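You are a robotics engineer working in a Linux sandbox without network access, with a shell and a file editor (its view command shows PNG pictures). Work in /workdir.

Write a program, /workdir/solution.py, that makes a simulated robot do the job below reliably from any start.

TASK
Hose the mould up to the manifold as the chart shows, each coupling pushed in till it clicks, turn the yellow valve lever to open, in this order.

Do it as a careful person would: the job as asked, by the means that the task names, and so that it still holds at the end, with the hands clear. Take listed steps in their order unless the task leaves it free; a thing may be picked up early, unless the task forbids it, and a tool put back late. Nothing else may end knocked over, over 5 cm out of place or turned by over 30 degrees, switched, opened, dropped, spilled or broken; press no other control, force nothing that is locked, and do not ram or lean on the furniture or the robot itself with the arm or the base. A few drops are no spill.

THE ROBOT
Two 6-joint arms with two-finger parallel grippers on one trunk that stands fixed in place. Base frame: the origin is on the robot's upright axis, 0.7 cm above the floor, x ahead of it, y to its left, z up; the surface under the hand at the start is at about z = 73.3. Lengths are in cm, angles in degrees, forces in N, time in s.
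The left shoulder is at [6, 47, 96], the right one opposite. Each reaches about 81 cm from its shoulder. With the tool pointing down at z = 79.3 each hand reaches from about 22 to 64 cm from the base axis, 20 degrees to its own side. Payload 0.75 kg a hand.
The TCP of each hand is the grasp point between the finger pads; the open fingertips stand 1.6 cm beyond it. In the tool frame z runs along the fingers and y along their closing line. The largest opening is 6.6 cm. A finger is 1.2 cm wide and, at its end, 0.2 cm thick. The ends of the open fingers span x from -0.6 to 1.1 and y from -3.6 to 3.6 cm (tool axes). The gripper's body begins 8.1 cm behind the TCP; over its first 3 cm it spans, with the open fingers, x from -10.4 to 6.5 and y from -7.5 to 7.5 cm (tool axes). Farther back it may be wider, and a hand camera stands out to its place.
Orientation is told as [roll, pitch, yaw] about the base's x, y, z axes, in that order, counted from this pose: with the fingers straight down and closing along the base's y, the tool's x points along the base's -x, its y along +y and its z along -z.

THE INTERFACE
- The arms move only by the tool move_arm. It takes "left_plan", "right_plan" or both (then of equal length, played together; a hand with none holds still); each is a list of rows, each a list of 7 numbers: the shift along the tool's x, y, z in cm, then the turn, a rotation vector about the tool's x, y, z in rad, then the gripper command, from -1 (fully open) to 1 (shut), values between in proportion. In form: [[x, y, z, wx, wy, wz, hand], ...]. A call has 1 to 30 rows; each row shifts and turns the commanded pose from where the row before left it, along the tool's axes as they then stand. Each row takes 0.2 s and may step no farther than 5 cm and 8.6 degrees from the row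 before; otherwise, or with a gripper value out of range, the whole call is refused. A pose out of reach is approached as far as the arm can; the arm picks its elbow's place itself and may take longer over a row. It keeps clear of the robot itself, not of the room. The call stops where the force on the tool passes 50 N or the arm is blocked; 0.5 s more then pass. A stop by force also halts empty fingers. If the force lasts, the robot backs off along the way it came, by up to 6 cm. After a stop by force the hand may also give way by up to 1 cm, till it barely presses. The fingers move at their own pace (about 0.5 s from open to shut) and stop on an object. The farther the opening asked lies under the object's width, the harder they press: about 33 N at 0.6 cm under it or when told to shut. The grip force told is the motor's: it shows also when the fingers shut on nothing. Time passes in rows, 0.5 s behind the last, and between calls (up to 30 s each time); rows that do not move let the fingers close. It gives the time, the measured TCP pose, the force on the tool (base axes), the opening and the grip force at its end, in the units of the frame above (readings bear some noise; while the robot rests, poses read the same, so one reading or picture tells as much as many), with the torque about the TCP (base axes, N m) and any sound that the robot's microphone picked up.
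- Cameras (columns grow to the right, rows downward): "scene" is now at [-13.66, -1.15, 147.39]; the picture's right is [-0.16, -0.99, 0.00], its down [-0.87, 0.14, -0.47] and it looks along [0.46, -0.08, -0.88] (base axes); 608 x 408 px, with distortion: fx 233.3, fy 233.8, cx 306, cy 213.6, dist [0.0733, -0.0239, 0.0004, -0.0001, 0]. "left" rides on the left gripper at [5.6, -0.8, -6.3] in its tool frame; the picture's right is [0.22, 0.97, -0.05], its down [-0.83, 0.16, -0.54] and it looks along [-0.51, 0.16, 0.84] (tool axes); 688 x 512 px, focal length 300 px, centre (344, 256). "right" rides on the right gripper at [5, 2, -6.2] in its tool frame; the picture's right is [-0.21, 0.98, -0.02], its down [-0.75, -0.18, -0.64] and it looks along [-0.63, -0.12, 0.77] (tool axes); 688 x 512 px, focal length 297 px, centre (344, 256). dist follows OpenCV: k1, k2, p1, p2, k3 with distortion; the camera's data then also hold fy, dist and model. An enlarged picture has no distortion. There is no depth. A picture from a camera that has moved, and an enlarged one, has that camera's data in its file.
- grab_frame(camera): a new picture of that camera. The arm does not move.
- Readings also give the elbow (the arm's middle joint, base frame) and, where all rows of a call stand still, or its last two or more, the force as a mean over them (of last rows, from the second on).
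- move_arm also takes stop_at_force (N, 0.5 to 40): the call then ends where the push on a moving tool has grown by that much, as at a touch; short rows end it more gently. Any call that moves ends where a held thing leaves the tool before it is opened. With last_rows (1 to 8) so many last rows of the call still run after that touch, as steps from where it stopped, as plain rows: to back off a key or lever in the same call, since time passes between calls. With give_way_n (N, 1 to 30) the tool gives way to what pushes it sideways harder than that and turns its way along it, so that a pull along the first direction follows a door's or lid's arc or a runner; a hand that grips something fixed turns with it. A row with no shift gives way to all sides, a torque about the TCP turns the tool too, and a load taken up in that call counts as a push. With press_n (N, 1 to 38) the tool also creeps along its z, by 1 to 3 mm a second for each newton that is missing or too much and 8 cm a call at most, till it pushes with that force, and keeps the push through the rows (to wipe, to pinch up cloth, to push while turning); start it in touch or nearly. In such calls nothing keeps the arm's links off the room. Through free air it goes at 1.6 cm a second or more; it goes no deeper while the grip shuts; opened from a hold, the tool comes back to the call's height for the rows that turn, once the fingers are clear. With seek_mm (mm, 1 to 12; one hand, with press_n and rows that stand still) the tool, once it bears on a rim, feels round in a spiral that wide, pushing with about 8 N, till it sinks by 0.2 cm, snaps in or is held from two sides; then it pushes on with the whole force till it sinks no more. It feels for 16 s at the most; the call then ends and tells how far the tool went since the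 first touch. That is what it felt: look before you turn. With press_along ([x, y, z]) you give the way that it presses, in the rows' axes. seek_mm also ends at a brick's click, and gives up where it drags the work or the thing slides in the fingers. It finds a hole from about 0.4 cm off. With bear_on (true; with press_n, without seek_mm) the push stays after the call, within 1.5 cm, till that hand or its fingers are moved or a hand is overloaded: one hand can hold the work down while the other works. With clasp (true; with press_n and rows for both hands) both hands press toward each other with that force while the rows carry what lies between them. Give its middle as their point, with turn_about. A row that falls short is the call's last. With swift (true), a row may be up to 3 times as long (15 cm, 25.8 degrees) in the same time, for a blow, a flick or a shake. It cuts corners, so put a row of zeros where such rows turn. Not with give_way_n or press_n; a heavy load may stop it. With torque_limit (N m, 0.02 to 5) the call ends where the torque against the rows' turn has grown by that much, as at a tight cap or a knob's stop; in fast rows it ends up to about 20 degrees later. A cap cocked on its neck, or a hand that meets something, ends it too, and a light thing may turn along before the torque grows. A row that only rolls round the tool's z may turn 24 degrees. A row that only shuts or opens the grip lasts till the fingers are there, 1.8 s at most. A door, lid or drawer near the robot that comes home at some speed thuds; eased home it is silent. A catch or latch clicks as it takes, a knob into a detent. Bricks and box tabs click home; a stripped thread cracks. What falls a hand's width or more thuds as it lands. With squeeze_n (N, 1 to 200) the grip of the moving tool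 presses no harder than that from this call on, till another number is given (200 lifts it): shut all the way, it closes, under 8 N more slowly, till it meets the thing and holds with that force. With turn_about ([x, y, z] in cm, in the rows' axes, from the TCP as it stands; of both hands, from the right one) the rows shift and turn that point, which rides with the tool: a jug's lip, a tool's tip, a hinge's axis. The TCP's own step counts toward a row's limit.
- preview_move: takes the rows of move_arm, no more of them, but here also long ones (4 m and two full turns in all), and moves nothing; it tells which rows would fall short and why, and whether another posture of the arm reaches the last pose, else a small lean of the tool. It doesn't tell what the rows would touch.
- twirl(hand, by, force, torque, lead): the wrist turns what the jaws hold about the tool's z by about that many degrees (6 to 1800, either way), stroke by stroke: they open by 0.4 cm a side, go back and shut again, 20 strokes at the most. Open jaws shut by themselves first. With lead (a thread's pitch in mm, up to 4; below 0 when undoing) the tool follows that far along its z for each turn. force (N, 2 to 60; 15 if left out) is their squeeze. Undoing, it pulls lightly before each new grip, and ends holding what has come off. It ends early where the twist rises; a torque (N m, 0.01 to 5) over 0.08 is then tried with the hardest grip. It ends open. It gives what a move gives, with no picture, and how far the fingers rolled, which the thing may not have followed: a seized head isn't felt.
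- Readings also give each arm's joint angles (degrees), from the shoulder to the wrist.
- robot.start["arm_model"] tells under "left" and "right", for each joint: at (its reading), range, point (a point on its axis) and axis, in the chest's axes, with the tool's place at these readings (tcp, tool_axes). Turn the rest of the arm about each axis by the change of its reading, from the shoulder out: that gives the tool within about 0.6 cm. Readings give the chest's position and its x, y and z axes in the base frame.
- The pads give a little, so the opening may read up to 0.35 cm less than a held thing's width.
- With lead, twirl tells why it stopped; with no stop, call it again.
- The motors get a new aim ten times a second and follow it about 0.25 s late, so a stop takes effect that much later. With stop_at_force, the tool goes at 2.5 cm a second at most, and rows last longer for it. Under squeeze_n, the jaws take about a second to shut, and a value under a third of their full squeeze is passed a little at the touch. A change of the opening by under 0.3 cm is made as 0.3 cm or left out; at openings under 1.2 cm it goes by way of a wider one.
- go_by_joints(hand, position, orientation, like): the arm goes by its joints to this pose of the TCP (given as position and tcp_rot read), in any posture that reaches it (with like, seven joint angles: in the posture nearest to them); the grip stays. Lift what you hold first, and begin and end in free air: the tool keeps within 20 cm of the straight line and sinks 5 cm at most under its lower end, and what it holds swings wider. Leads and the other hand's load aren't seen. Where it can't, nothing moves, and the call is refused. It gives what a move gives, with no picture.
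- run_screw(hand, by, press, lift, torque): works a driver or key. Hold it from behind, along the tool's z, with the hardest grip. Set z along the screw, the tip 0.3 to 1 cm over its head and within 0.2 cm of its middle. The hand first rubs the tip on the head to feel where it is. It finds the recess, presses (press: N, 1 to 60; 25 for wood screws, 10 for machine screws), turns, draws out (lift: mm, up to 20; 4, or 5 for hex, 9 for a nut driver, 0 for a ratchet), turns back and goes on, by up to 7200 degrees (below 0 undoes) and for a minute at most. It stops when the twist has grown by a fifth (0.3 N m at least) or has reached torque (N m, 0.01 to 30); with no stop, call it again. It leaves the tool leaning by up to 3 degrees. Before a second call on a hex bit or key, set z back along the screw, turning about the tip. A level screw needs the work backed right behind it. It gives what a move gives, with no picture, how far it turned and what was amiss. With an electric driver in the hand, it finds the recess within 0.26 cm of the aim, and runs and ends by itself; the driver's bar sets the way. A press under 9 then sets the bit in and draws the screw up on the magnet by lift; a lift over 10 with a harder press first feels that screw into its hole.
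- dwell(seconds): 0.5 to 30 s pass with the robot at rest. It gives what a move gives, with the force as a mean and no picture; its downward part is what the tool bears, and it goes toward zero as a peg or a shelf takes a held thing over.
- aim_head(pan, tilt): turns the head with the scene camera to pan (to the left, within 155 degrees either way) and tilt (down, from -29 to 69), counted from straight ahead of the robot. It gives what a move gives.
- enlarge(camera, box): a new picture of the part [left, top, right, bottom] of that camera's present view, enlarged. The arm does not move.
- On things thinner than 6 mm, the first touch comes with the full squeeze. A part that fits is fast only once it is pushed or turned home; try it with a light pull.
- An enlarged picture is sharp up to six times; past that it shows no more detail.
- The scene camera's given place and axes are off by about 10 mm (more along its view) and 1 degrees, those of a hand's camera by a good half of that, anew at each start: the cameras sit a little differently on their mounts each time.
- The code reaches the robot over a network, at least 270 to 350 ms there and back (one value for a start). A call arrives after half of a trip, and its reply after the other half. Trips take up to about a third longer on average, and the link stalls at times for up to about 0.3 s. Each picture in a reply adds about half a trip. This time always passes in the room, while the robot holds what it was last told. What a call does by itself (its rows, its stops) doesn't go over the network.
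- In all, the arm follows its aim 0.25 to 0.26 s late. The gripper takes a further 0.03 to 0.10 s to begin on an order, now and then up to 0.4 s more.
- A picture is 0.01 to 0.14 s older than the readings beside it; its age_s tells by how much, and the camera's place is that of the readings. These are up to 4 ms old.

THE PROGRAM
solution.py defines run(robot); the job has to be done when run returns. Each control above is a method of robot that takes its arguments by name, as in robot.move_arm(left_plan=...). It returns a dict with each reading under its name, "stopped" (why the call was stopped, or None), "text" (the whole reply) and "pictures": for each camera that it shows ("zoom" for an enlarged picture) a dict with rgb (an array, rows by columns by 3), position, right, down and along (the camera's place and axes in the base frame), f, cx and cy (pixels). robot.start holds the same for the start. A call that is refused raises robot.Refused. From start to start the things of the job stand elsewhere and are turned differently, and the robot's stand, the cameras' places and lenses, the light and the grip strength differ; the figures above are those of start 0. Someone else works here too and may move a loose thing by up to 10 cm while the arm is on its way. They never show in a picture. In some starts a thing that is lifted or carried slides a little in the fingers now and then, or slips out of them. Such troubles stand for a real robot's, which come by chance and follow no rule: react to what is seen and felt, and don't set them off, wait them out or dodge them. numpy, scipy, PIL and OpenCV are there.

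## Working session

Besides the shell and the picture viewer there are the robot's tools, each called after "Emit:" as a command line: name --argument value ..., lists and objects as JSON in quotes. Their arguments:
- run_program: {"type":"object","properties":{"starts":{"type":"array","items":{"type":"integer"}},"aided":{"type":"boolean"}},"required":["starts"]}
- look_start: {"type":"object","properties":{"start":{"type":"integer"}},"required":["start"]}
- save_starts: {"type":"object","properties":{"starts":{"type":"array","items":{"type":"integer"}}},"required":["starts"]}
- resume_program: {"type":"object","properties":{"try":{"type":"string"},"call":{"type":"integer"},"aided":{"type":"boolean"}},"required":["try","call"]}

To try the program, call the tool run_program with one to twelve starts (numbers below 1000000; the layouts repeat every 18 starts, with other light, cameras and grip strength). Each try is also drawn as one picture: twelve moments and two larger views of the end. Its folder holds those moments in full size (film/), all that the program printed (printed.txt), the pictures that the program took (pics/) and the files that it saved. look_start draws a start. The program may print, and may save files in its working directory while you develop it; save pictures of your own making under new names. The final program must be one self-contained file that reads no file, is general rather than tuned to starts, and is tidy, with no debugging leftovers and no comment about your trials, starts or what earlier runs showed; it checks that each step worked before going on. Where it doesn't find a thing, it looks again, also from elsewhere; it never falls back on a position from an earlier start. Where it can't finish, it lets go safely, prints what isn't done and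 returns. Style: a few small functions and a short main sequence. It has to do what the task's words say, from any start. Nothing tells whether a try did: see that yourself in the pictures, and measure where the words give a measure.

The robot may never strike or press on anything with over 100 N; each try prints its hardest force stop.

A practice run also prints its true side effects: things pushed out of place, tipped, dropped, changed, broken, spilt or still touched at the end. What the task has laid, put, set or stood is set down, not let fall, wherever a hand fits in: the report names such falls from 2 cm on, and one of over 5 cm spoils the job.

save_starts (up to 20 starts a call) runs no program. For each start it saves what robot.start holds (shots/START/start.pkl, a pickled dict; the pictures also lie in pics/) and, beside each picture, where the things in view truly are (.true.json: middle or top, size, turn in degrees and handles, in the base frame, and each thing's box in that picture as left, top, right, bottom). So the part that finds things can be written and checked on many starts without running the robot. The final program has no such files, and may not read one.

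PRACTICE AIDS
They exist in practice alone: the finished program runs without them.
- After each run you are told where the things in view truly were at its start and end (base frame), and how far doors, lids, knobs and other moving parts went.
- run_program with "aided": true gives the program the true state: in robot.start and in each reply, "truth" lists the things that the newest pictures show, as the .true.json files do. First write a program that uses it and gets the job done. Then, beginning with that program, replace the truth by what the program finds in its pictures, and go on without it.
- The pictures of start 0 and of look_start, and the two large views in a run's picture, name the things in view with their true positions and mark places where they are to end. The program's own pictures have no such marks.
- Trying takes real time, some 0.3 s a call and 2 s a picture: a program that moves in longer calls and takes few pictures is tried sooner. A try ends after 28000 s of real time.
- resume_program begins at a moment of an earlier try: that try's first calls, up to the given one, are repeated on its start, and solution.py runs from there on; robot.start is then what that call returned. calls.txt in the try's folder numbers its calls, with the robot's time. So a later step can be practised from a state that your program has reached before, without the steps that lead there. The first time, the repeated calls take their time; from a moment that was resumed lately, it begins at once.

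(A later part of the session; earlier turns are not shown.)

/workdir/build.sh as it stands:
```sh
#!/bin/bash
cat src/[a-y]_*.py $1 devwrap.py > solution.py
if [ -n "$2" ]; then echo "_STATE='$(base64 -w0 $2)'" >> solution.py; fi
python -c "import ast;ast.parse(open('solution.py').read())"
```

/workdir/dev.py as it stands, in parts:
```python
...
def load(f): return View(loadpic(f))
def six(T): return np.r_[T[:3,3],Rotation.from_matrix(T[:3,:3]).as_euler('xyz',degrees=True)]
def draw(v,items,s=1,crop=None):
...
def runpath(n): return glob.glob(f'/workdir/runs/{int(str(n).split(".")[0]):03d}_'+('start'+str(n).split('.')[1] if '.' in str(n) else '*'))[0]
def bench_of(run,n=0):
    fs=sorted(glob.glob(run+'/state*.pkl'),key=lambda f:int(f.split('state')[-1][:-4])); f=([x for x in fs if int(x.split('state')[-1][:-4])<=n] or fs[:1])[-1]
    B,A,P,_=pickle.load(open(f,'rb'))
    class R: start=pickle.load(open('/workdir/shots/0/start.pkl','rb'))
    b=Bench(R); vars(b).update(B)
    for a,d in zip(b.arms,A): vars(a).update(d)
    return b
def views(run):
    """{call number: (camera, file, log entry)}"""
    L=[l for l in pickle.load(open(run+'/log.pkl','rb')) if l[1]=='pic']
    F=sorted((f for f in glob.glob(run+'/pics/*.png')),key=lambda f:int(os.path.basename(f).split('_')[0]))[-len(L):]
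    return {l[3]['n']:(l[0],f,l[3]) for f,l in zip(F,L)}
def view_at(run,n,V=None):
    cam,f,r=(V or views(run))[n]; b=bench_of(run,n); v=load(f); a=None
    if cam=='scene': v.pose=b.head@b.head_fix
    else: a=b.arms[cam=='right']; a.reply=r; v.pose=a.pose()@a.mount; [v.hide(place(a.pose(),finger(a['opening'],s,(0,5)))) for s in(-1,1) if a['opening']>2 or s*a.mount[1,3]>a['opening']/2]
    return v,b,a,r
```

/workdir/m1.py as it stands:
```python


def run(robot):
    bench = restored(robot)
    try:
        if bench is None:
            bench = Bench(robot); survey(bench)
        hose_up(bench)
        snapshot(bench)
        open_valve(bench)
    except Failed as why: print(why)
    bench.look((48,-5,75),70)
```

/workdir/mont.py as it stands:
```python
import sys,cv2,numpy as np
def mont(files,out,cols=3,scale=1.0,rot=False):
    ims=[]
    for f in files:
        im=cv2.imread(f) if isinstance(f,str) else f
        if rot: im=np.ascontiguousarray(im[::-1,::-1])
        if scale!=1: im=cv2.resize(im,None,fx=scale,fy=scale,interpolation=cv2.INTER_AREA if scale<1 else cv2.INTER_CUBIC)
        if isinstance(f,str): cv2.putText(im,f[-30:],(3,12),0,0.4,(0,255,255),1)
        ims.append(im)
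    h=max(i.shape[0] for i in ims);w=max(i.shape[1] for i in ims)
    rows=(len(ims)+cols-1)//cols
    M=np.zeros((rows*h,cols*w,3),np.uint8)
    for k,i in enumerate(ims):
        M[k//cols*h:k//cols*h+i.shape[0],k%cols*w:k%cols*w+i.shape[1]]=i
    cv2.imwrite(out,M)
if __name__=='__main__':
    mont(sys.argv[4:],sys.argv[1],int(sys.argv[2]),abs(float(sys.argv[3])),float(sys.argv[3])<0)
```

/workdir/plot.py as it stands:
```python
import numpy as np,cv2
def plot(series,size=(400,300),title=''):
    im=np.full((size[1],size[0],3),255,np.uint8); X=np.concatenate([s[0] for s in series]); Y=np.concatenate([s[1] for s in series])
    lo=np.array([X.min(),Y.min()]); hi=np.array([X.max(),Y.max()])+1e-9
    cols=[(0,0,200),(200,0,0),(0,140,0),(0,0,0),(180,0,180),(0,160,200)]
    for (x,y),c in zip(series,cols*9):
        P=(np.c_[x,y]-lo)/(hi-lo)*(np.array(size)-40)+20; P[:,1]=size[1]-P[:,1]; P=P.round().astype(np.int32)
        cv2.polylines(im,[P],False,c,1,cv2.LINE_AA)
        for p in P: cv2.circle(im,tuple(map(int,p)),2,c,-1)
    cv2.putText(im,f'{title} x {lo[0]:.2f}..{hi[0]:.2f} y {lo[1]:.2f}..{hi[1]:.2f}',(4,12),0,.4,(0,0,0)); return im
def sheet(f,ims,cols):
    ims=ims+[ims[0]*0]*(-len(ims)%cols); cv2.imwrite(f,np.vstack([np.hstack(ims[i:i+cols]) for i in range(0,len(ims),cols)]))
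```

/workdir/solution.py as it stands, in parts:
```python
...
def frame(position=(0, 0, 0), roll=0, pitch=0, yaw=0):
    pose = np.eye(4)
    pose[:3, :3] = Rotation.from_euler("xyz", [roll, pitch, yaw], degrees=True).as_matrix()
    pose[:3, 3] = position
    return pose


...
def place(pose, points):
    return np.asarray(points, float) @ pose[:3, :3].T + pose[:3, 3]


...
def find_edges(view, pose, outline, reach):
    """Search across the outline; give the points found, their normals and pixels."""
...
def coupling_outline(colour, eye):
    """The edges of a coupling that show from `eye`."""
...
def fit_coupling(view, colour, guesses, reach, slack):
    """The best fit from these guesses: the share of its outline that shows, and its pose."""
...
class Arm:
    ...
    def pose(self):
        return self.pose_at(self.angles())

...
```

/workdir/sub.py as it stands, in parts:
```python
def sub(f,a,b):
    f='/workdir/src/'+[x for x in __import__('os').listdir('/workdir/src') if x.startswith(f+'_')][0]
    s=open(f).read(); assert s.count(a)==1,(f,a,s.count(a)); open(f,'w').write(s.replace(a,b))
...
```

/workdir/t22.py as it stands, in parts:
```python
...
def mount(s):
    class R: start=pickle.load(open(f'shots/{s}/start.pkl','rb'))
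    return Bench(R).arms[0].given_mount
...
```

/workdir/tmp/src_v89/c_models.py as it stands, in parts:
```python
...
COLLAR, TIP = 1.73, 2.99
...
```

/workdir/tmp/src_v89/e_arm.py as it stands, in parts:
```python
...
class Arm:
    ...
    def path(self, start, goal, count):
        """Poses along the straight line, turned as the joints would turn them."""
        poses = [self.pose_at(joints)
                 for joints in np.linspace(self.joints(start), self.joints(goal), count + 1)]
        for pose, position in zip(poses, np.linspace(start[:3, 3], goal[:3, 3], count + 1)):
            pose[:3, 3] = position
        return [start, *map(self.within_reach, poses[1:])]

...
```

View /workdir/tmp/m.png

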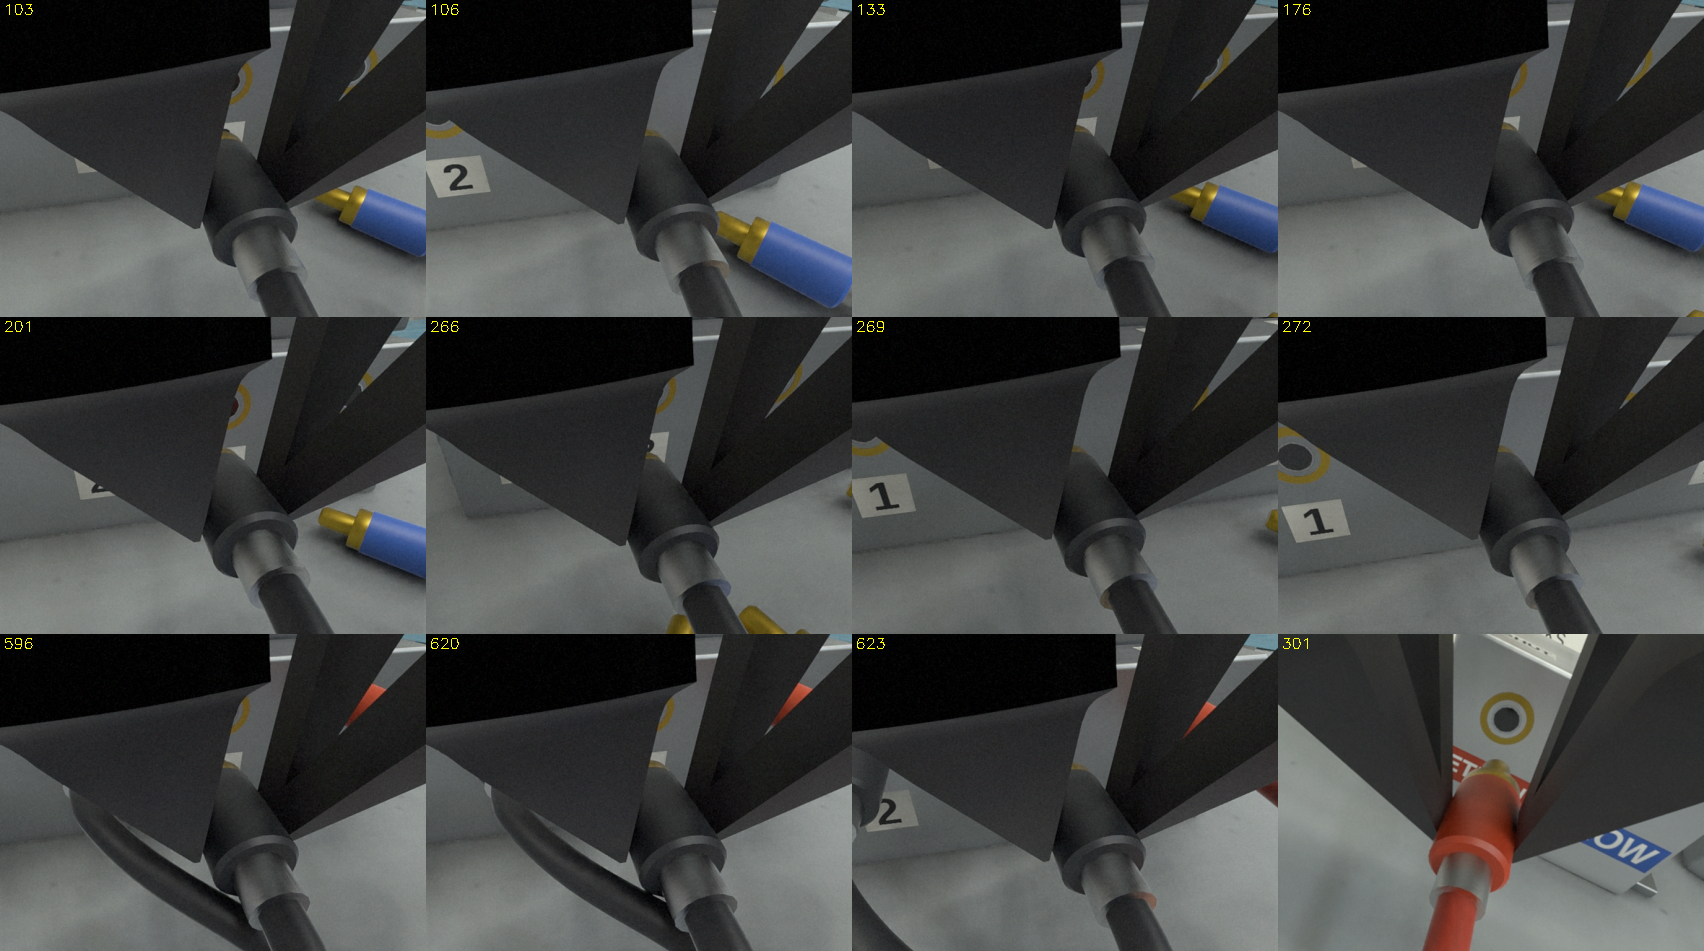

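```bash
cd /workdir && cat devwrap.py; cat ns.py; grep -l "sight" t*.py | tr '\n' ' '; ./build.sh m1.py; df -h . | tail -1; ls runs | wc -l; ls -d runs/*/log.pkl | wc -l; grep -n "" runs/100_start660/calls.txt | sed -n '48,100p' | cut -d: -f2 | tr '\n' ';'
```

```text
import pickle as _pk
class _Spy:
    def __init__(s,r): s._r=r; s.start=r.start; s.Refused=r.Refused; s.log=[]; s.last=r.start; s.n=0; s.truth=r.start.get('truth')
    def __getattr__(s,name):
        f=getattr(s._r,name)
        def g(**k):
            r=f(**k); s.n+=1
            slim=lambda d:{a:b for a,b in d.items() if a not in('pictures','arm_model')}
            if 'time' in r: s.last=r
            if r.get('pictures'): s.truth=r.get('truth'); s.log.append((k['camera'],'pic',k,{**slim(s.last),'truth':s.truth,'n':s.n}))
            else: s.log.append((name,'call',k,{**slim(r),'n':s.n}))
            return r
        return g
_run=run
def run(robot):
    global SPY
    SPY=_Spy(robot); np.set_printoptions(precision=2,suppress=True,linewidth=200)
    try: _run(SPY)
    finally:
        _pk.dump(SPY.log,open('log.pkl','wb')); _pk.dump(_notes,open('notes.pkl','wb'))
        open('notes.txt','w').write('\n'.join(' '.join(' '.join(str(six(x) if getattr(x,'shape',0)==(4,4) else round(x,2) if isinstance(x,float) else x).split()) for x in n) for n in _notes)+'\n')
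_notes=[]
def six(T): return np.r_[T[:3,3],Rotation.from_matrix(T[:3,:3]).as_euler('xyz',degrees=True)]
def note(*a): _notes.append((SPY.n,*a))
def truths(colour): return [(t['centre'],t['yaw']+90,t.get('tilt')) for t in SPY.truth or [] if t['name']==colour+' coupling']
def snapshot(b):
    keep=lambda o:{k:v for k,v in vars(o).items() if k not in('robot','reply','arms')}
    _pk.dump((keep(b),[keep(a) for a in b.arms],{k:{**{x:y for x,y in p.items() if x!='rgb'},'shape':np.shape(p['rgb'])} for k,p in SPY.start['pictures'].items()},SPY.n),open(f'state{SPY.n}.pkl','wb')); note('SNAP')
def restored(robot):
    if '_STATE' not in globals(): return None
    import base64
    B,A,P,SPY.n=_pk.loads(base64.b64decode(_STATE)); robot.start={**robot.start,'pictures':{k:{**p,'rgb':np.zeros(p['shape'],np.uint8)} for k,p in P.items()}}
    b=Bench(robot); vars(b).update(B)
    for a,d in zip(b.arms,A): vars(a).update(d)
    return b
# nt.py run [from to] : notes
from dev import *
run=runpath(sys.argv[1])
a,b=(int(sys.argv[2]),int(sys.argv[3])) if len(sys.argv)>3 else (0,1e9)
keys=sys.argv[4].split(',') if len(sys.argv)>4 else None
for n in pickle.load(open(run+'/notes.pkl','rb')):
    if a<=n[0]<=b and (keys is None or n[1] in keys): print(' '.join(' '.join(str(six(x) if getattr(x,'shape',0)==(4,4) else round(x,2) if isinstance(x,float) else x).split()) for x in n)[:220])
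t25.py t39.py t6.py t7.py t78.py t82.py /dev/vda        252G   20G   62G  25% /
417
270
48 89.0 s enlarge;49 89.7 s enlarge;50 90.4 s enlarge;51 91.3 s enlarge;52 98.7 s move_arm;53 99.1 s grab_frame;54 102.5 s move_arm;55 102.9 s grab_frame;56 105.1 s move_arm;57 105.5 s grab_frame;58 106.8 s move_arm;59 108.9 s move_arm;60 110.1 s move_arm;61 115.9 s move_arm;62 117.8 s move_arm;63 119.3 s move_arm;64 121.0 s move_arm;65 123.3 s move_arm;66 125.8 s move_arm;67 128.5 s go_by_joints;68 128.9 s enlarge;69 129.5 s enlarge;70 130.3 s enlarge;71 131.1 s enlarge;72 138.0 s move_arm;73 138.4 s grab_frame;74 142.6 s move_arm;75 143.0 s grab_frame;76 145.3 s move_arm;77 145.7 s grab_frame;78 147.2 s move_arm;79 149.2 s move_arm;80 150.5 s move_arm;81 154.3 s move_arm;82 154.6 s enlarge;83 156.7 s move_arm;84 159.2 s move_arm;85 159.6 s enlarge;86 161.8 s move_arm;87 165.6 s move_arm;88 167.5 s move_arm;89 169.0 s move_arm;90 170.7 s move_arm;91 172.9 s move_arm;92 175.4 s move_arm;93 177.8 s go_by_joints;94 178.1 s enlarge;95 178.8 s enlarge;96 179.8 s enlarge;97 180.8 s enlarge;98 187.7 s move_arm;99 188.1 s grab_frame;100 192.4 s move_arm;
```

```bash
cd /workdir && cat dev.py; echo ------; cat t82.py; echo -----; cat t78.py; tail -c 1500 solution.py | head -5
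```

```text
import glob,json,pickle,sys,os
for f in sorted(glob.glob('/workdir/src/[a-y]_*.py')): exec(compile(open(f).read(),f,'exec'))
from mont import mont
np.set_printoptions(precision=2,suppress=True,linewidth=200)
def loadpic(f):
    d=json.load(open(f[:-4]+'.json')); d['rgb']=cv2.imread(f)[...,::-1]; return d
def load(f): return View(loadpic(f))
def six(T): return np.r_[T[:3,3],Rotation.from_matrix(T[:3,:3]).as_euler('xyz',degrees=True)]
def draw(v,items,s=1,crop=None):
    im=np.clip(v.rgb[...,::-1],0,255).astype(np.uint8); im=cv2.resize(im,None,fx=s,fy=s,interpolation=cv2.INTER_CUBIC); allp=[]
    for T,o,h in items:
        if callable(o): o=o(place(inv(T),v.pose[:3,3]))
        P=(v.project(place(T,o.points))+.5)*s-.5; allp.append(P)
        if h is None or len(h)!=len(P): h=np.ones(len(P),bool)
        for p,k in zip(P,h):
            if abs(p).max()<1e4: cv2.circle(im,tuple(int(x) for x in np.round(p*8)),8,(0,255,0) if k else (255,0,255),-1,cv2.LINE_AA,3)
    if crop:
        c=np.concatenate(allp).mean(0); im=cv2.getRectSubPix(im,crop,tuple(float(x) for x in np.clip(c.round(),0,np.array(im.shape[1::-1])-1)))
    return im
def logpics(run):
    L=[l for l in pickle.load(open(run+'/log.pkl','rb')) if l[1]=='pic']
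    F=[f for f in sorted(glob.glob(run+'/pics/*.png')) if '/000_' not in f]
    assert len(L)==len(F)
    return [(f,l[0],l[3]) for f,l in zip(F,L)]
def read(l,h): return frame(l[h+'_position'],*l[h+'_tcp_rot'])
def note(*a):
    if VERB: print(*[six(x) if getattr(x,'shape',0)==(4,4) else x for x in a])
VERB=False
def truths(c): return []
def runpath(n): return glob.glob(f'/workdir/runs/{int(str(n).split(".")[0]):03d}_'+('start'+str(n).split('.')[1] if '.' in str(n) else '*'))[0]
def bench_of(run,n=0):
    fs=sorted(glob.glob(run+'/state*.pkl'),key=lambda f:int(f.split('state')[-1][:-4])); f=([x for x in fs if int(x.split('state')[-1][:-4])<=n] or fs[:1])[-1]
    B,A,P,_=pickle.load(open(f,'rb'))
    class R: start=pickle.load(open('/workdir/shots/0/start.pkl','rb'))
    b=Bench(R); vars(b).update(B)
    for a,d in zip(b.arms,A): vars(a).update(d)
    return b
def views(run):
    """{call number: (camera, file, log entry)}"""
    L=[l for l in pickle.load(open(run+'/log.pkl','rb')) if l[1]=='pic']
    F=sorted((f for f in glob.glob(run+'/pics/*.png')),key=lambda f:int(os.path.basename(f).split('_')[0]))[-len(L):]
    return {l[3]['n']:(l[0],f,l[3]) for f,l in zip(F,L)}
def view_at(run,n,V=None):
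    cam,f,r=(V or views(run))[n]; b=bench_of(run,n); v=load(f); a=None
    if cam=='scene': v.pose=b.head@b.head_fix
    else: a=b.arms[cam=='right']; a.reply=r; v.pose=a.pose()@a.mount; [v.hide(place(a.pose(),finger(a['opening'],s,(0,5)))) for s in(-1,1) if a['opening']>2 or s*a.mount[1,3]>a['opening']/2]
    return v,b,a,r
------
from dev import *
from plot import sheet
run=runpath('82.409'); V=views(run); b=bench_of(run); ims=[]
for a in b.arms: print(six(a.given_mount),six(a.mount))
n=min(k for k in V if V[k][0]=='right'); v=load(V[n][1]); a=b.arms[1]; v.pose=a.mount
print(n,V[n][2]['right_opening'])
p,h=fit(v,np.eye(4),SHAPES['fingers'].outline,0.05,[.01]*6); print(h.mean())
ims.append(draw(v,[(np.eye(4),SHAPES['fingers'].outline,h)]))
N=pickle.load(open(run+'/notes.pkl','rb'))
for k in (87,):
    v,b,a,r=view_at(run,k,V); s=[x for x in N if x[0]==k and x[1]=='sight'][0]; print(r['right_opening'])
    ims.append(draw(v,[(a.pose()@s[2],partial(coupling_outline,'black'),None),(s[3],SHAPES['mould'].outline,None)]))
ims=[(255*(i/255)**.6).astype(np.uint8)[::-1,::-1] for i in ims]
ims=[cv2.resize(i,(826,614),interpolation=cv2.INTER_CUBIC) for i in ims]
sheet('tmp/m.png',ims,2)
-----
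from dev import *
rows=[]
for run in sorted(glob.glob('/workdir/runs/0[4-7]*')):
    if int(run[14:17])<48 or not os.path.exists(run+'/notes.pkl') or not glob.glob(run+'/state*.pkl'): continue
    N=pickle.load(open(run+'/notes.pkl','rb'))
    try: b=bench_of(run)
    except Exception: continue
    S=[i for i,n in enumerate(N) if n[1]=='SNAP']
    for a,c in zip(S,S[1:]+[len(N)]):
        G={}
        for n in N[a:c]: G.setdefault(n[1],[]).append(n[2:])
        if 'PLAN' in G and 'sight' in G and G['PLAN'][0][2]:
            arm=b.arms[G['PLAN'][0][2]=='right']
            rows.append((abs(arm.mount[1,3]),arm.mount[0,3],G['sight'][0][2],G['sight'][-1][2] if len(G['sight'])>1 else -1,run[14:],arm.side[0]))
import collections
D=collections.defaultdict(list)
for r in rows: D[(round(r[0],2),round(r[1],1),r[4],r[5])].append((int(r[2]),int(r[3])))
K=sorted(D,reverse=True)
print(len(K),np.percentile([k[0] for k in K],[10,25,50,75,90,100]))
for k in K[:26]: print(k,D[k])
':s.truth,'n':s.n}))
            else: s.log.append((name,'call',k,{**slim(r),'n':s.n}))
            return r
        return g
_run=run
```

Emit:
run_program --starts '[660]' --aided true

```text
start 660: the program ran to its end; ended at 1121 s after 582 calls; force stops 2, the hardest at 50 N; side effects: none; picture: runs/101_start660/film.png
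truly, at the start (base frame, cm): black hose middle [42.1, 17.7, 75.4]; black coupling middle [50.7, 20.5, 75.8], turned -103.0 degrees; black coupling middle [53.5, 17.4, 75.8], turned -72.0 degrees; red hose middle [27.3, -9.8, 75.4]; red coupling middle [39.2, 2.9, 75.8], turned -82.0 degrees; red coupling middle [37.5, -22.5, 75.8], turned -96.0 degrees; blue hose middle [31.6, -22.9, 75.7]; blue coupling middle [41.6, -15.9, 75.8], turned -88.0 degrees; blue coupling middle [42.9, -26.4, 75.8], turned -74.0 degrees; yellow valve lever middle [54.0, 3.2, 84.8], turned to 0.0 degrees (shut 0.0, open 90.0); steel mould middle [56.9, -23.5, 80.2], turned -115.0 degrees
truly, at the end (base frame, cm): black hose middle [37.6, -21.1, 77.3]; black coupling middle [37.1, -12.0, 75.8], turned -33.0 degrees; black coupling middle [50.0, -17.4, 80.4], turned -112.0 degrees; red hose middle [38.4, -9.6, 80.6]; red coupling middle [49.9, 5.6, 80.5], turned -96.0 degrees; red coupling middle [45.3, -27.4, 80.4], turned -116.0 degrees; blue hose middle [40.6, -6.6, 78.7]; blue coupling middle [52.4, -12.3, 80.4], turned 70.0 degrees; blue coupling middle [49.2, -0.7, 80.4], turned -96.0 degrees; yellow valve lever middle [54.0, 3.2, 84.8], turned to 0.0 degrees (shut 0.0, open 90.0)
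truly, parts that move: yellow valve lever turns from 0 (shut) to 90 (open) degrees: 0 at the start, 0 to 0 on the way, 0 at the end
Port 3: the black coupling is not where it was seen.
Port 3: the black coupling is not where it was seen.
Port 3: the black coupling is not where it was seen.
Port 3: the black coupling is not where it was seen.
Port 2: the black coupling is not where it was seen.
Port 3: the right arm was stopped.
Port 3: the black coupling was not gripped.
the valve has to stay shut while a port is empty
```

```bash
cd /workdir && cp tmp/final_v9.py solution.py; python ns.py 101.660 70 260 refit,sight,FAILED,PLAN,nudge,STOP | cut -c1-170 | grep -v "refit 0.[6-9]"; cat > t101.py <<'EOF'
from dev import *
from plot import sheet
run=runpath(sys.argv[1]); V=views(run); ims=[]
N=pickle.load(open(run+'/notes.pkl','rb'))
for k in map(int,sys.argv[2:]):
    v,b,a,r=view_at(run,k,V)
    plan=[x for x in N if x[0]<=k and x[1]=='PLAN'][-1]; colour,grip=plan[2],plan[6]
    held=a.pose()@grip
    guesses=(held @ frame((x, 0, z), pitch=pitch) for pitch, z, x in product((0, -12, 12), (0, -0.4, 0.4), (0, -0.6, 0.6)))
    s,p=fit_coupling(v,colour,guesses,.6,(1.5,.1,1.5,.1,10,1))
    print(k,six(a.mount),round(s,2),six(inv(a.pose())@p))
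    o=coupling_outline(colour,place(inv(p),v.pose[:3,3])); rows,nm,px=find_edges(v,p,o,2); h=np.zeros(len(o.points),bool); h[rows]=1
    v.rgb=255*(v.rgb.clip(0,255)/255)**.55
    im=draw(v,[(p,o,h)]); cs,_=cv2.findContours(v.hidden,cv2.RETR_LIST,cv2.CHAIN_APPROX_NONE); cv2.drawContours(im,cs,-1,(0,255,255),1)
    ims.append(cv2.resize(im[::-1,::-1],(826,614),interpolation=cv2.INTER_CUBIC))
sheet('tmp/m.png',ims,2)
EOF
rm -f tmp/m.png; python t101.py 101.660 82 85
```

```text
71 PLAN black 3 right 1.0 [-0.4 0. -0.85 0. 16. 0. ] (False, np.False_, False, np.float64(9.419875627779929))
82 refit 0.35
82 sight [-0.6 -0.03 -0.74 -0.12 12.95 -0.47] [ 50.02 -20.43 80.52 -0.06 -0.04 -25.08] 63
85 refit 0.27
89 FAILED the black coupling is not where it was seen
97 PLAN black 3 right 1.0 [-0.4 0. -0.85 0. 16. 0. ] (False, np.False_, False, np.float64(9.17113533890586))
108 refit 0.29
112 FAILED the black coupling is not where it was seen
120 PLAN black 3 right 1.0 [-0.4 0. -0.85 0. 16. 0. ] (False, np.False_, False, np.float64(8.983448258720427))
134 PLAN black 3 right 1.0 [-0.4 0. -0.85 0. 16. 0. ] (False, np.False_, False, np.float64(11.319980533785769))
145 refit 0.25
149 FAILED the black coupling is not where it was seen
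157 PLAN black 3 right 0.1 [-0.4 0. -0.85 0. 22. 0. ] (False, np.False_, np.False_, np.float64(24.32860136965731))
168 refit 0.27
172 FAILED the black coupling is not where it was seen
180 PLAN black 3 right 0.25 [-0.4 0. -0.85 0. 22. 0. ] (False, np.False_, np.False_, np.float64(24.046176744245834))
194 PLAN black 3 right -0.1 [-0.4 0. -0.85 0. 22. 0. ] (False, np.False_, np.True_, np.float64(28.44284646741518))
214 PLAN black 2 right 1.0 [-0.4 0. -0.85 0. 16. 0. ] (False, np.False_, False, np.float64(7.222033326072001))
225 refit 0.33
225 sight [-0.58 -0.05 -0.79 0.12 17.67 0.41] [ 49.97 -20.41 80.55 -0.15 -0.02 -25.08] 37
228 refit 0.35
228 sight [-0.58 -0.05 -0.79 0.11 17.4 0.36] [ 49.99 -20.38 80.49 -0.26 -0.14 -25.17] 60
231 refit 0.29
235 FAILED the black coupling is not where it was seen
243 PLAN black 2 right 1.0 [-0.4 0. -0.85 0. 16. 0. ] (False, np.False_, False, np.float64(6.41968477199159))
258 refit 0.36
258 sight [-0.84 -0.04 -0.83 -0.01 18.57 -0.05] [ 49.49 -19.85 80.13 -0.21 -0.14 -25.21] 11
82 [ -3.98   2.35   5.53 141.6    1.03  80.25] 0.35 [-0.6  -0.03 -0.74 -0.12 12.95 -0.47]
85 [ -3.98   2.35   5.53 141.6    1.03  80.25] 0.27 [-0.6  -0.03 -0.75 -0.07 12.34 -0.3 ]
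```

View /workdir/tmp/m.png

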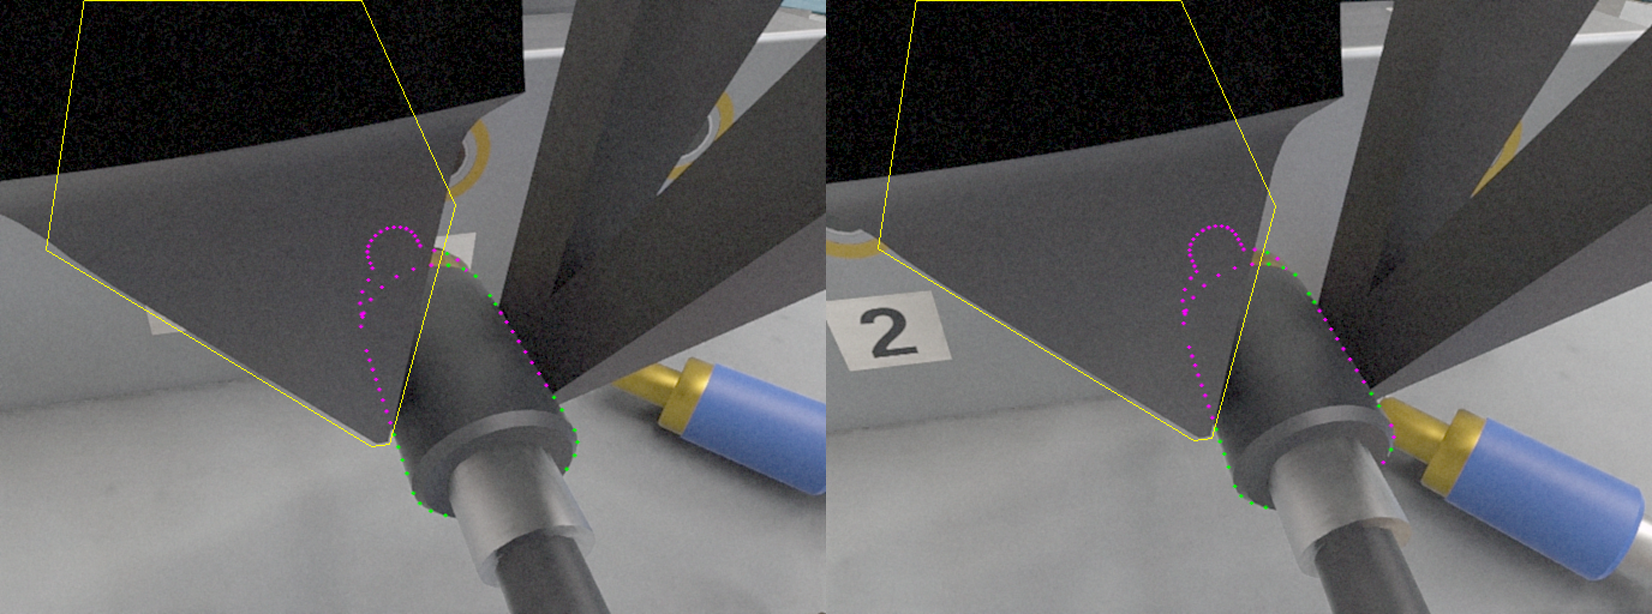

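```bash
cd /workdir && cat > t102.py <<'EOF'
from dev import *
rows=[]
for run in sorted(glob.glob('/workdir/runs/*')):
    if int(run[14:17])<70 or not os.path.exists(run+'/notes.pkl') or not glob.glob(run+'/state*.pkl'): continue
    N=pickle.load(open(run+'/notes.pkl','rb'))
    L={l[3]['n']:l for l in pickle.load(open(run+'/log.pkl','rb'))}
    try: b=bench_of(run)
    except Exception: continue
    col=None
    for n in N:
        if n[1]=='PLAN': col=n[2]
        if n[1]=='refit' and 'box' in L[n[0]][2]:
            a=b.arms[L[n[0]][0]=='right']; rows.append((round(n[2],2),col,run[14:],n[0],a.mount[:2,3].round(1)))
for c in ('black','red','blue'):
    s=[r[0] for r in rows if r[1]==c]; print(c,len(s),np.percentile(s,[0,1,5,10,25,50,90]))
for r in sorted(rows,key=lambda r:r[0]):
    if r[0]<0.42 and not r[2].startswith('101'): print(r)
EOF
python t102.py | head -40
```

```text
black 494 [0.24 0.29 0.35 0.38 0.45 0.51 0.62]
red 490 [0.4  0.44 0.51 0.56 0.61 0.67 0.75]
blue 496 [0.36 0.4  0.54 0.58 0.64 0.69 0.78]
(np.float64(0.24), 'black', '078_start326', 121, array([-4.4,  2.4]))
(np.float64(0.25), 'black', '082_start412', 62, array([-5.6,  1. ]))
(np.float64(0.29), 'black', '078_start326', 150, array([-4.4,  2.4]))
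(np.float64(0.29), 'black', '095_start547', 120, array([-5. ,  2.4]))
(np.float64(0.31), 'black', '078_start326', 147, array([-4.4,  2.4]))
(np.float64(0.31), 'black', '078_start326', 193, array([-4.4,  2.4]))
(np.float64(0.31), 'black', '082_start412', 123, array([-5.6,  1. ]))
(np.float64(0.33), 'black', '078_start326', 92, array([-4.4,  2.4]))
(np.float64(0.33), 'black', '082_start412', 126, array([-5.6,  1. ]))
(np.float64(0.33), 'black', '091_start571', 83, array([-4.8,  0.9]))
(np.float64(0.34), 'black', '091_start556', 62, array([-5.9,  0.6]))
(np.float64(0.35), 'black', '078_start326', 86, array([-4.4,  2.4]))
(np.float64(0.35), 'black', '078_start326', 144, array([-4.4,  2.4]))
(np.float64(0.35), 'black', '078_start326', 187, array([-4.4,  2.4]))
(np.float64(0.35), 'black', '078_start326', 190, array([-4.4,  2.4]))
(np.float64(0.35), 'black', '082_start409', 305, array([-5.2,  1.8]))
(np.float64(0.35), 'black', '082_start412', 90, array([-5.6,  1. ]))
(np.float64(0.35), 'black', '087_start346', 64, array([-4.6,  1.7]))
(np.float64(0.35), 'black', '095_start547', 114, array([-5. ,  2.4]))
(np.float64(0.36), 'blue', '078_start326', 258, array([-4.4,  2.4]))
(np.float64(0.36), 'blue', '078_start326', 261, array([-4.4,  2.4]))
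(np.float64(0.36), 'blue', '078_start326', 269, array([-4.4,  2.4]))
(np.float64(0.36), 'black', '082_start408', 85, array([-4.9,  1.5]))
(np.float64(0.36), 'black', '083_start459', 115, array([-5.1,  1.7]))
(np.float64(0.36), 'black', '083_start462', 88, array([-5.5,  0.5]))
(np.float64(0.36), 'black', '091_start571', 119, array([-4.8,  0.9]))
(np.float64(0.36), 'black', '095_start547', 117, array([-5. ,  2.4]))
(np.float64(0.36), 'black', '095_start588', 139, array([-4.5,  2.1]))
(np.float64(0.36), 'black', '095_start588', 142, array([-4.5,  2.1]))
(np.float64(0.37), 'black', '091_start544', 65, array([-5.5,  0.3]))
(np.float64(0.38), 'black', '078_start326', 89, array([-4.4,  2.4]))
(np.float64(0.38), 'blue', '078_start326', 264, array([-4.4,  2.4]))
(np.float64(0.38), 'black', '082_start400', 60, array([-5.3,  1.4]))
(np.float64(0.38), 'black', '082_start400', 63, array([-5.3,  1.4]))
(np.float64(0.38), 'black', '082_start412', 93, array([-5.6,  1. ]))
(np.float64(0.38), 'black', '082_start412', 129, array([-5.6,  1. ]))
(np.float64(0.38), 'black', '083_start462', 82, array([-5.5,  0.5]))
```

```bash
cd /workdir && cat > t103.py <<'EOF'
from dev import *
from plot import sheet
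ims=[]
for key in sys.argv[1:]:
    rn,k=key.split(':'); k=int(k); run=runpath(rn); N=pickle.load(open(run+'/notes.pkl','rb'))
    v,b,a,r=view_at(run,k)
    plan=[x for x in N if x[0]<=k and x[1]=='PLAN'][-1]; colour,grip=plan[2],plan[6]
    held=a.pose()@grip
    guesses=(held @ frame((x, 0, z), pitch=pitch) for pitch, z, x in product((0, -12, 12), (0, -0.4, 0.4), (0, -0.6, 0.6)))
    s,p=fit_coupling(v,colour,guesses,.6,(1.5,.1,1.5,.1,10,1))
    print(key,round(s,2),six(inv(a.pose())@p),six(grip)[4])
    o=coupling_outline(colour,place(inv(p),v.pose[:3,3])); rows,nm,px=find_edges(v,p,o,2); h=np.zeros(len(o.points),bool); h[rows]=1
    v.rgb=255*(v.rgb.clip(0,255)/255)**.55
    im=draw(v,[(p,o,h)],crop=(330,380))
    ims.append(im[::-1,::-1])
sheet('tmp/m.png',ims,4)
EOF
rm -f tmp/m.png; python t103.py 78.326:121 82.412:62 78.326:150 95.547:120 82.412:123 91.571:83 91.556:62 82.409:305
```

```text
78.326:121 0.24 [-0.41 -0.01 -0.37 -0.17 21.27 -0.46] 22.000000000000007
82.412:62 0.25 [-0.17 -0.08 -1.28  0.12  8.06  0.48] 22.000000000000007
78.326:150 0.29 [-0.52 -0.04 -0.73 -0.14 17.48 -0.49] 16.00000000000001
95.547:120 0.29 [-0.18 -0.06 -0.78 -0.19 14.6  -0.71] 16.00000000000001
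82.412:123 0.31 [-0.43 -0.   -0.66 -0.13 22.01 -0.34] 22.000000000000007
91.571:83 0.33 [-0.52 -0.02 -0.64 -0.24 16.82 -0.83] 16.00000000000001
91.556:62 0.34 [-0.52 -0.03 -0.84  0.12 17.39  0.36] 22.000000000000007
82.409:305 0.56 [-0.38 -0.33 -0.93  0.19 14.88  0.73] 16.00000000000001
```

View /workdir/tmp/m.png

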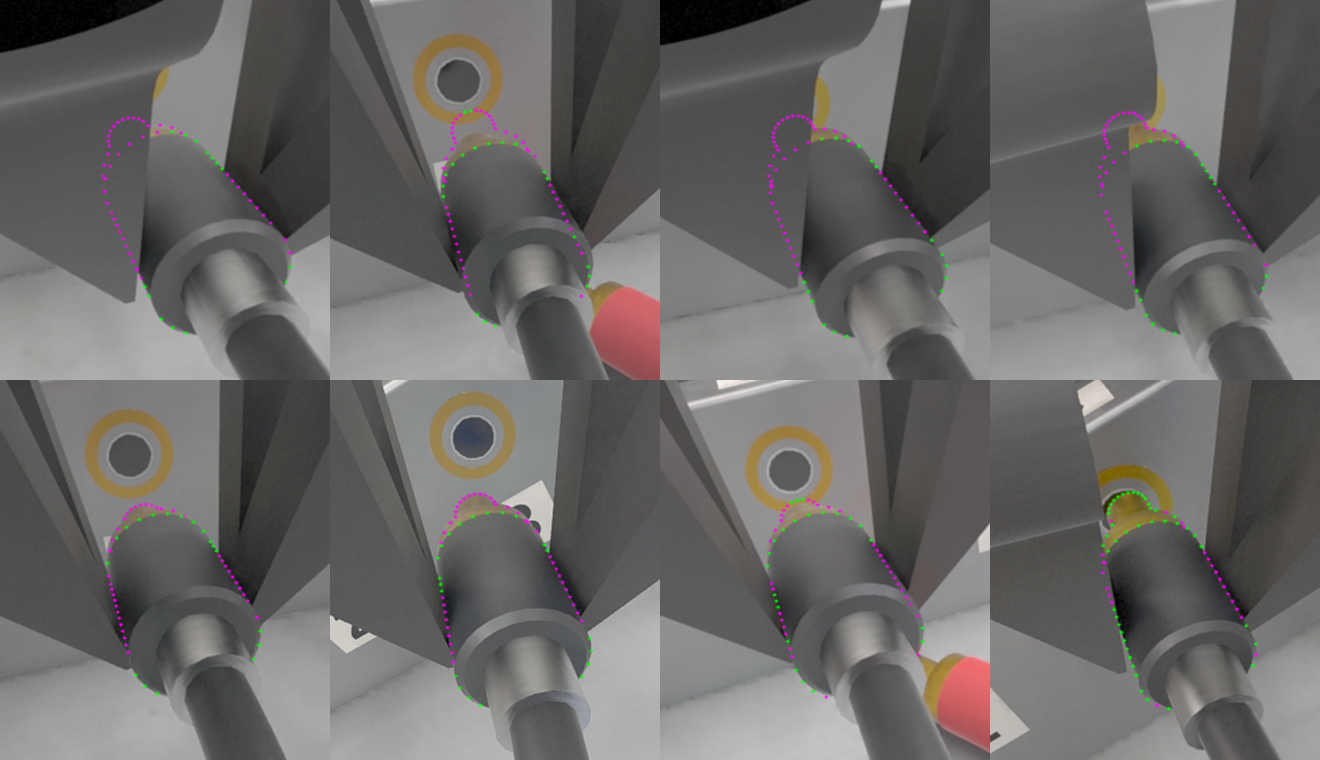

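```bash
cd /workdir && nproc && cat sub.py && cat > tmp/ed.py <<'EOF'
from sub import sub
sub('c','''    """The edges of a coupling that show from `eye`."""
''','''    """The edges of a coupling that show from `eye`.

    In the fingers' shade the side of a black sleeve also stands out from its end face.
    """
''')
sub('c','''            edges.append([field[near != (side * (eye[0] - x) > 0)] for field in rim])
''','''            facing, shaded = side * (eye[0] - x) > 0, shade == "black" and norm(eye) < HELD_WITHIN
            edges.append([field[~near | shaded if facing else near] for field in rim])
''')
sub('c','''LONGEST_HOSE = 43
''','''HELD_WITHIN = 10.5  # a coupling so near to a camera is between the fingers
LONGEST_HOSE = 43
''')
EOF
PYTHONPATH=. python tmp/ed.py; cat > t104.py <<'EOF'
import dev
from dev import *
from multiprocessing import Pool
def one(run):
    out=[]
    if int(run[14:17])<70 or not os.path.exists(run+'/notes.pkl') or not glob.glob(run+'/state*.pkl'): return out
    N=pickle.load(open(run+'/notes.pkl','rb'))
    L={l[3]['n']:l for l in pickle.load(open(run+'/log.pkl','rb'))}
    try: V=views(run)
    except Exception: return out
    plan=None
    for n in N:
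        if n[1]=='PLAN': plan=n
        if n[1]=='refit' and 'box' in L[n[0]][2] and plan[2]=='black' and n[0] in V:
            v,b,a,r=view_at(run,n[0],V); held=a.pose()@plan[6]; res=[]
            for hw in (0,10.5):
                dev.HELD_WITHIN=hw
                guesses=(held @ frame((x, 0, z), pitch=pitch) for pitch, z, x in product((0, -12, 12), (0, -0.4, 0.4), (0, -0.6, 0.6)))
                s,p=fit_coupling(v,'black',guesses,.6,(1.5,.1,1.5,.1,10,1)); g=inv(a.pose())@p
                res.append(np.r_[s,place(inv(plan[6])@g,(TIP,0,0)),six(g)[4],norm(p[:3,3]-v.pose[:3,3])])
            out.append((run[14:],plan[0],n[0],*res))
    return out
if __name__=='__main__':
    R=sum(Pool(os.cpu_count()).map(one,sorted(glob.glob('/workdir/runs/*')),1),[]); pickle.dump(R,open('tmp/t104.pkl','wb'))
    A,B=np.array([r[3] for r in R]),np.array([r[4] for r in R]); print(len(R))
    for X in A,B: print(np.percentile(X[:,0],[0,1,5,25,50,90]),np.percentile(X[:,5],[0,50,100]))
    print('diff',np.percentile(B-A,[1,10,50,90,99],axis=0))
    import collections; G=collections.defaultdict(list)
    for i,r in enumerate(R): G[r[:2]].append(i)
    for X in A,B:
        d=np.concatenate([abs(X[g]-np.median(X[g],0))[:,1:5] for g in G.values() if len(g)>2]); print('spread',np.percentile(d,[75,90,99,100],axis=0).T.round(3).tolist())
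EOF
OMP_NUM_THREADS=1 timeout 570 python t104.py
```

```text
2
def sub(f,a,b):
    f='/workdir/src/'+[x for x in __import__('os').listdir('/workdir/src') if x.startswith(f+'_')][0]
    s=open(f).read(); assert s.count(a)==1,(f,a,s.count(a)); open(f,'w').write(s.replace(a,b))
def subdef(f,name,new):
    """replace a top-level function"""
    import re
    f='/workdir/src/'+[x for x in __import__('os').listdir('/workdir/src') if x.startswith(f+'_')][0]
    s=open(f).read(); m=re.search(r'^def '+name+r'\(.*?(?=\n\n\n|\n*\Z)',s,re.S|re.M); assert m,name
    open(f,'w').write(s[:m.start()]+new.strip('\n')+s[m.end():] if new else s[:m.start()]+s[m.end()+3:])
494
[0.24 0.27 0.35 0.45 0.51 0.63] [ 7.19  8.86 10.35]
[0.32 0.4  0.44 0.54 0.59 0.66] [ 7.2   8.85 10.33]
diff [[-0.06 -0.21 -0.13 -0.4  -2.18 -0.3 ]
 [-0.   -0.02 -0.01 -0.02 -0.11 -0.03]
 [ 0.06 -0.    0.    0.    0.2  -0.01]
 [ 0.15  0.01  0.01  0.01  0.51  0.01]
 [ 0.18  0.64  0.04  0.05  6.06  0.8 ]]
spread [[0.012, 0.045, 0.441, 0.683], [0.008, 0.017, 0.075, 0.122], [0.012, 0.053, 0.462, 0.604], [0.437, 1.183, 13.502, 14.141]]
spread [[0.007, 0.02, 0.239, 0.565], [0.007, 0.013, 0.063, 0.098], [0.008, 0.017, 0.513, 0.539], [0.171, 0.357, 11.843, 13.576]]
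```

```bash
cd /workdir && cat > t105.py <<'EOF'
import pickle,numpy as np,collections
np.set_printoptions(precision=2,suppress=True,linewidth=200)
R=pickle.load(open('tmp/t104.pkl','rb')); B=np.array([r[4] for r in R])
G=collections.defaultdict(list)
for i,r in enumerate(R): G[r[:2]].append(i)
for k,g in G.items():
    if np.ptp(B[g][:,1:4],axis=0).max()>0.12:
        print(k); [print('  ',R[i][2],R[i][3][:5],R[i][4][:5]) for i in g[:8]]
EOF
python t105.py | head -70
```

```text
('082_start409', 69)
   81 [ 0.62  2.89 -0.31 -0.1   9.36] [ 0.62  2.89 -0.31 -0.1   9.48]
   84 [ 0.49  2.21 -0.18  0.33 11.53] [ 0.64  2.89 -0.32 -0.09  9.43]
   87 [ 0.64  2.91 -0.32 -0.1   8.77] [ 0.63  2.92 -0.32 -0.11  9.17]
   92 [ 0.62  2.9  -0.32 -0.09  8.75] [ 0.6   2.91 -0.32 -0.1   9.1 ]
   97 [ 0.62  2.89 -0.31 -0.08  8.68] [ 0.64  2.91 -0.32 -0.09  9.  ]
   102 [ 0.49  2.23 -0.18  0.33 11.2 ] [ 0.66  2.91 -0.33 -0.09  8.88]
   108 [ 0.67  2.73 -0.29  0.4  -1.56] [ 0.6   2.73 -0.29  0.39 -1.54]
   111 [ 0.67  2.71 -0.29  0.4  -1.26] [ 0.63  2.75 -0.3   0.36 -0.68]
('082_start409', 140)
   151 [ 0.46  2.22 -0.21  0.19 18.35] [ 0.41  2.33 -0.23  0.12 18.34]
   154 [ 0.51  2.18 -0.2   0.22 18.26] [ 0.65  2.99 -0.36 -0.3  16.21]
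   157 [ 0.54  3.   -0.36 -0.28 15.43] [ 0.58  2.99 -0.36 -0.28 15.93]
   162 [ 0.54  2.99 -0.31 -0.28 15.46] [ 0.55  2.98 -0.31 -0.28 15.72]
   165 [ 0.5   2.35 -0.2   0.14 17.24] [ 0.6   2.98 -0.33 -0.28 15.65]
   171 [ 0.57  2.89 -0.3   0.26  3.87] [ 0.54  2.9  -0.31  0.24  4.59]
   174 [ 0.62  2.87 -0.29  0.25  4.37] [ 0.62  2.89 -0.3   0.24  4.77]
   177 [ 0.58  2.85 -0.29  0.27  4.12] [ 0.6   2.88 -0.3   0.25  4.67]
('082_start409', 217)
   228 [ 0.42  2.71 -0.21 -0.01 20.91] [ 0.64  3.11 -0.28 -0.25 16.6 ]
   231 [ 0.55  3.12 -0.29 -0.25 16.53] [ 0.59  3.12 -0.29 -0.25 16.4 ]
   234 [ 0.44  2.72 -0.24  0.   20.69] [ 0.39  2.55 -0.2   0.12 18.78]
   239 [ 0.39  2.73 -0.24  0.07 19.03] [ 0.32  2.59 -0.22  0.17 17.02]
   244 [ 0.48  2.5  -0.21  0.35 13.5 ] [ 0.57  3.08 -0.32 -0.01 11.99]
   249 [ 0.46  2.33 -0.17  0.91  2.22] [ 0.56  2.89 -0.28  0.6   0.15]
   252 [ 0.64  2.85 -0.28  0.63 -0.62] [ 0.62  2.89 -0.29  0.6  -0.  ]
   255 [ 0.66  2.87 -0.3   0.62 -0.62] [ 0.63  2.89 -0.3   0.6   0.01]
('082_start409', 277)
   288 [ 0.5   2.61 -0.19  0.19 20.74] [ 0.49  2.91 -0.23  0.   16.4 ]
   291 [ 0.58  3.05 -0.28 -0.07 15.98] [ 0.54  3.02 -0.28 -0.06 15.92]
   294 [ 0.49  2.41 -0.16  0.34 17.08] [ 0.38  2.53 -0.2   0.26 17.88]
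   297 [ 0.4   2.4  -0.17  0.35 17.12] [ 0.61  3.06 -0.3  -0.06 15.53]
   302 [ 0.43  2.64 -0.27 -0.15 24.6 ] [ 0.53  3.05 -0.3  -0.04 15.21]
   305 [ 0.56  3.03 -0.29 -0.02 14.88] [ 0.61  3.04 -0.29 -0.03 15.13]
   311 [ 0.51  2.4  -0.2   0.41 15.08] [ 0.59  3.02 -0.33  0.03 13.62]
   314 [ 0.48  2.38 -0.19  0.43 15.1 ] [ 0.63  3.04 -0.33  0.03 13.4 ]
('082_start409', 364)
   375 [ 0.7   2.56 -0.3  -0.03  3.57] [ 0.69  2.57 -0.3  -0.04  3.88]
   378 [ 0.73  2.55 -0.3  -0.02  3.29] [ 0.68  2.56 -0.31 -0.04  3.79]
   381 [ 0.69  2.55 -0.31 -0.02  3.26] [ 0.62  2.57 -0.31 -0.04  3.71]
   386 [ 0.63  2.56 -0.32 -0.33  4.28] [ 0.62  2.56 -0.33 -0.34  4.73]
('082_start409', 409)
   420 [ 0.66  3.26 -0.36  0.05 12.79] [ 0.69  3.26 -0.36  0.05 12.83]
   423 [ 0.64  3.26 -0.36  0.05 12.8 ] [ 0.68  3.26 -0.36  0.05 12.8 ]
   426 [ 0.55  3.27 -0.35  0.05 12.44] [ 0.56  3.26 -0.34  0.05 12.76]
   429 [ 0.54  3.25 -0.35  0.06 12.56] [ 0.58  3.24 -0.34  0.06 12.82]
   435 [ 0.59  3.22 -0.34  0.23  9.02] [ 0.56  3.23 -0.33  0.23  9.5 ]
('087_start346', 53)
   64 [ 0.35  2.77 -0.07  0.03 22.26] [ 0.49  2.77 -0.06  0.04 22.21]
   67 [ 0.42  2.93 -0.08  0.12 17.53] [ 0.38  2.75  0.02  0.19 20.57]
   70 [ 0.45  2.79 -0.07  0.05 21.5 ] [ 0.55  2.77 -0.06  0.05 21.97]
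```

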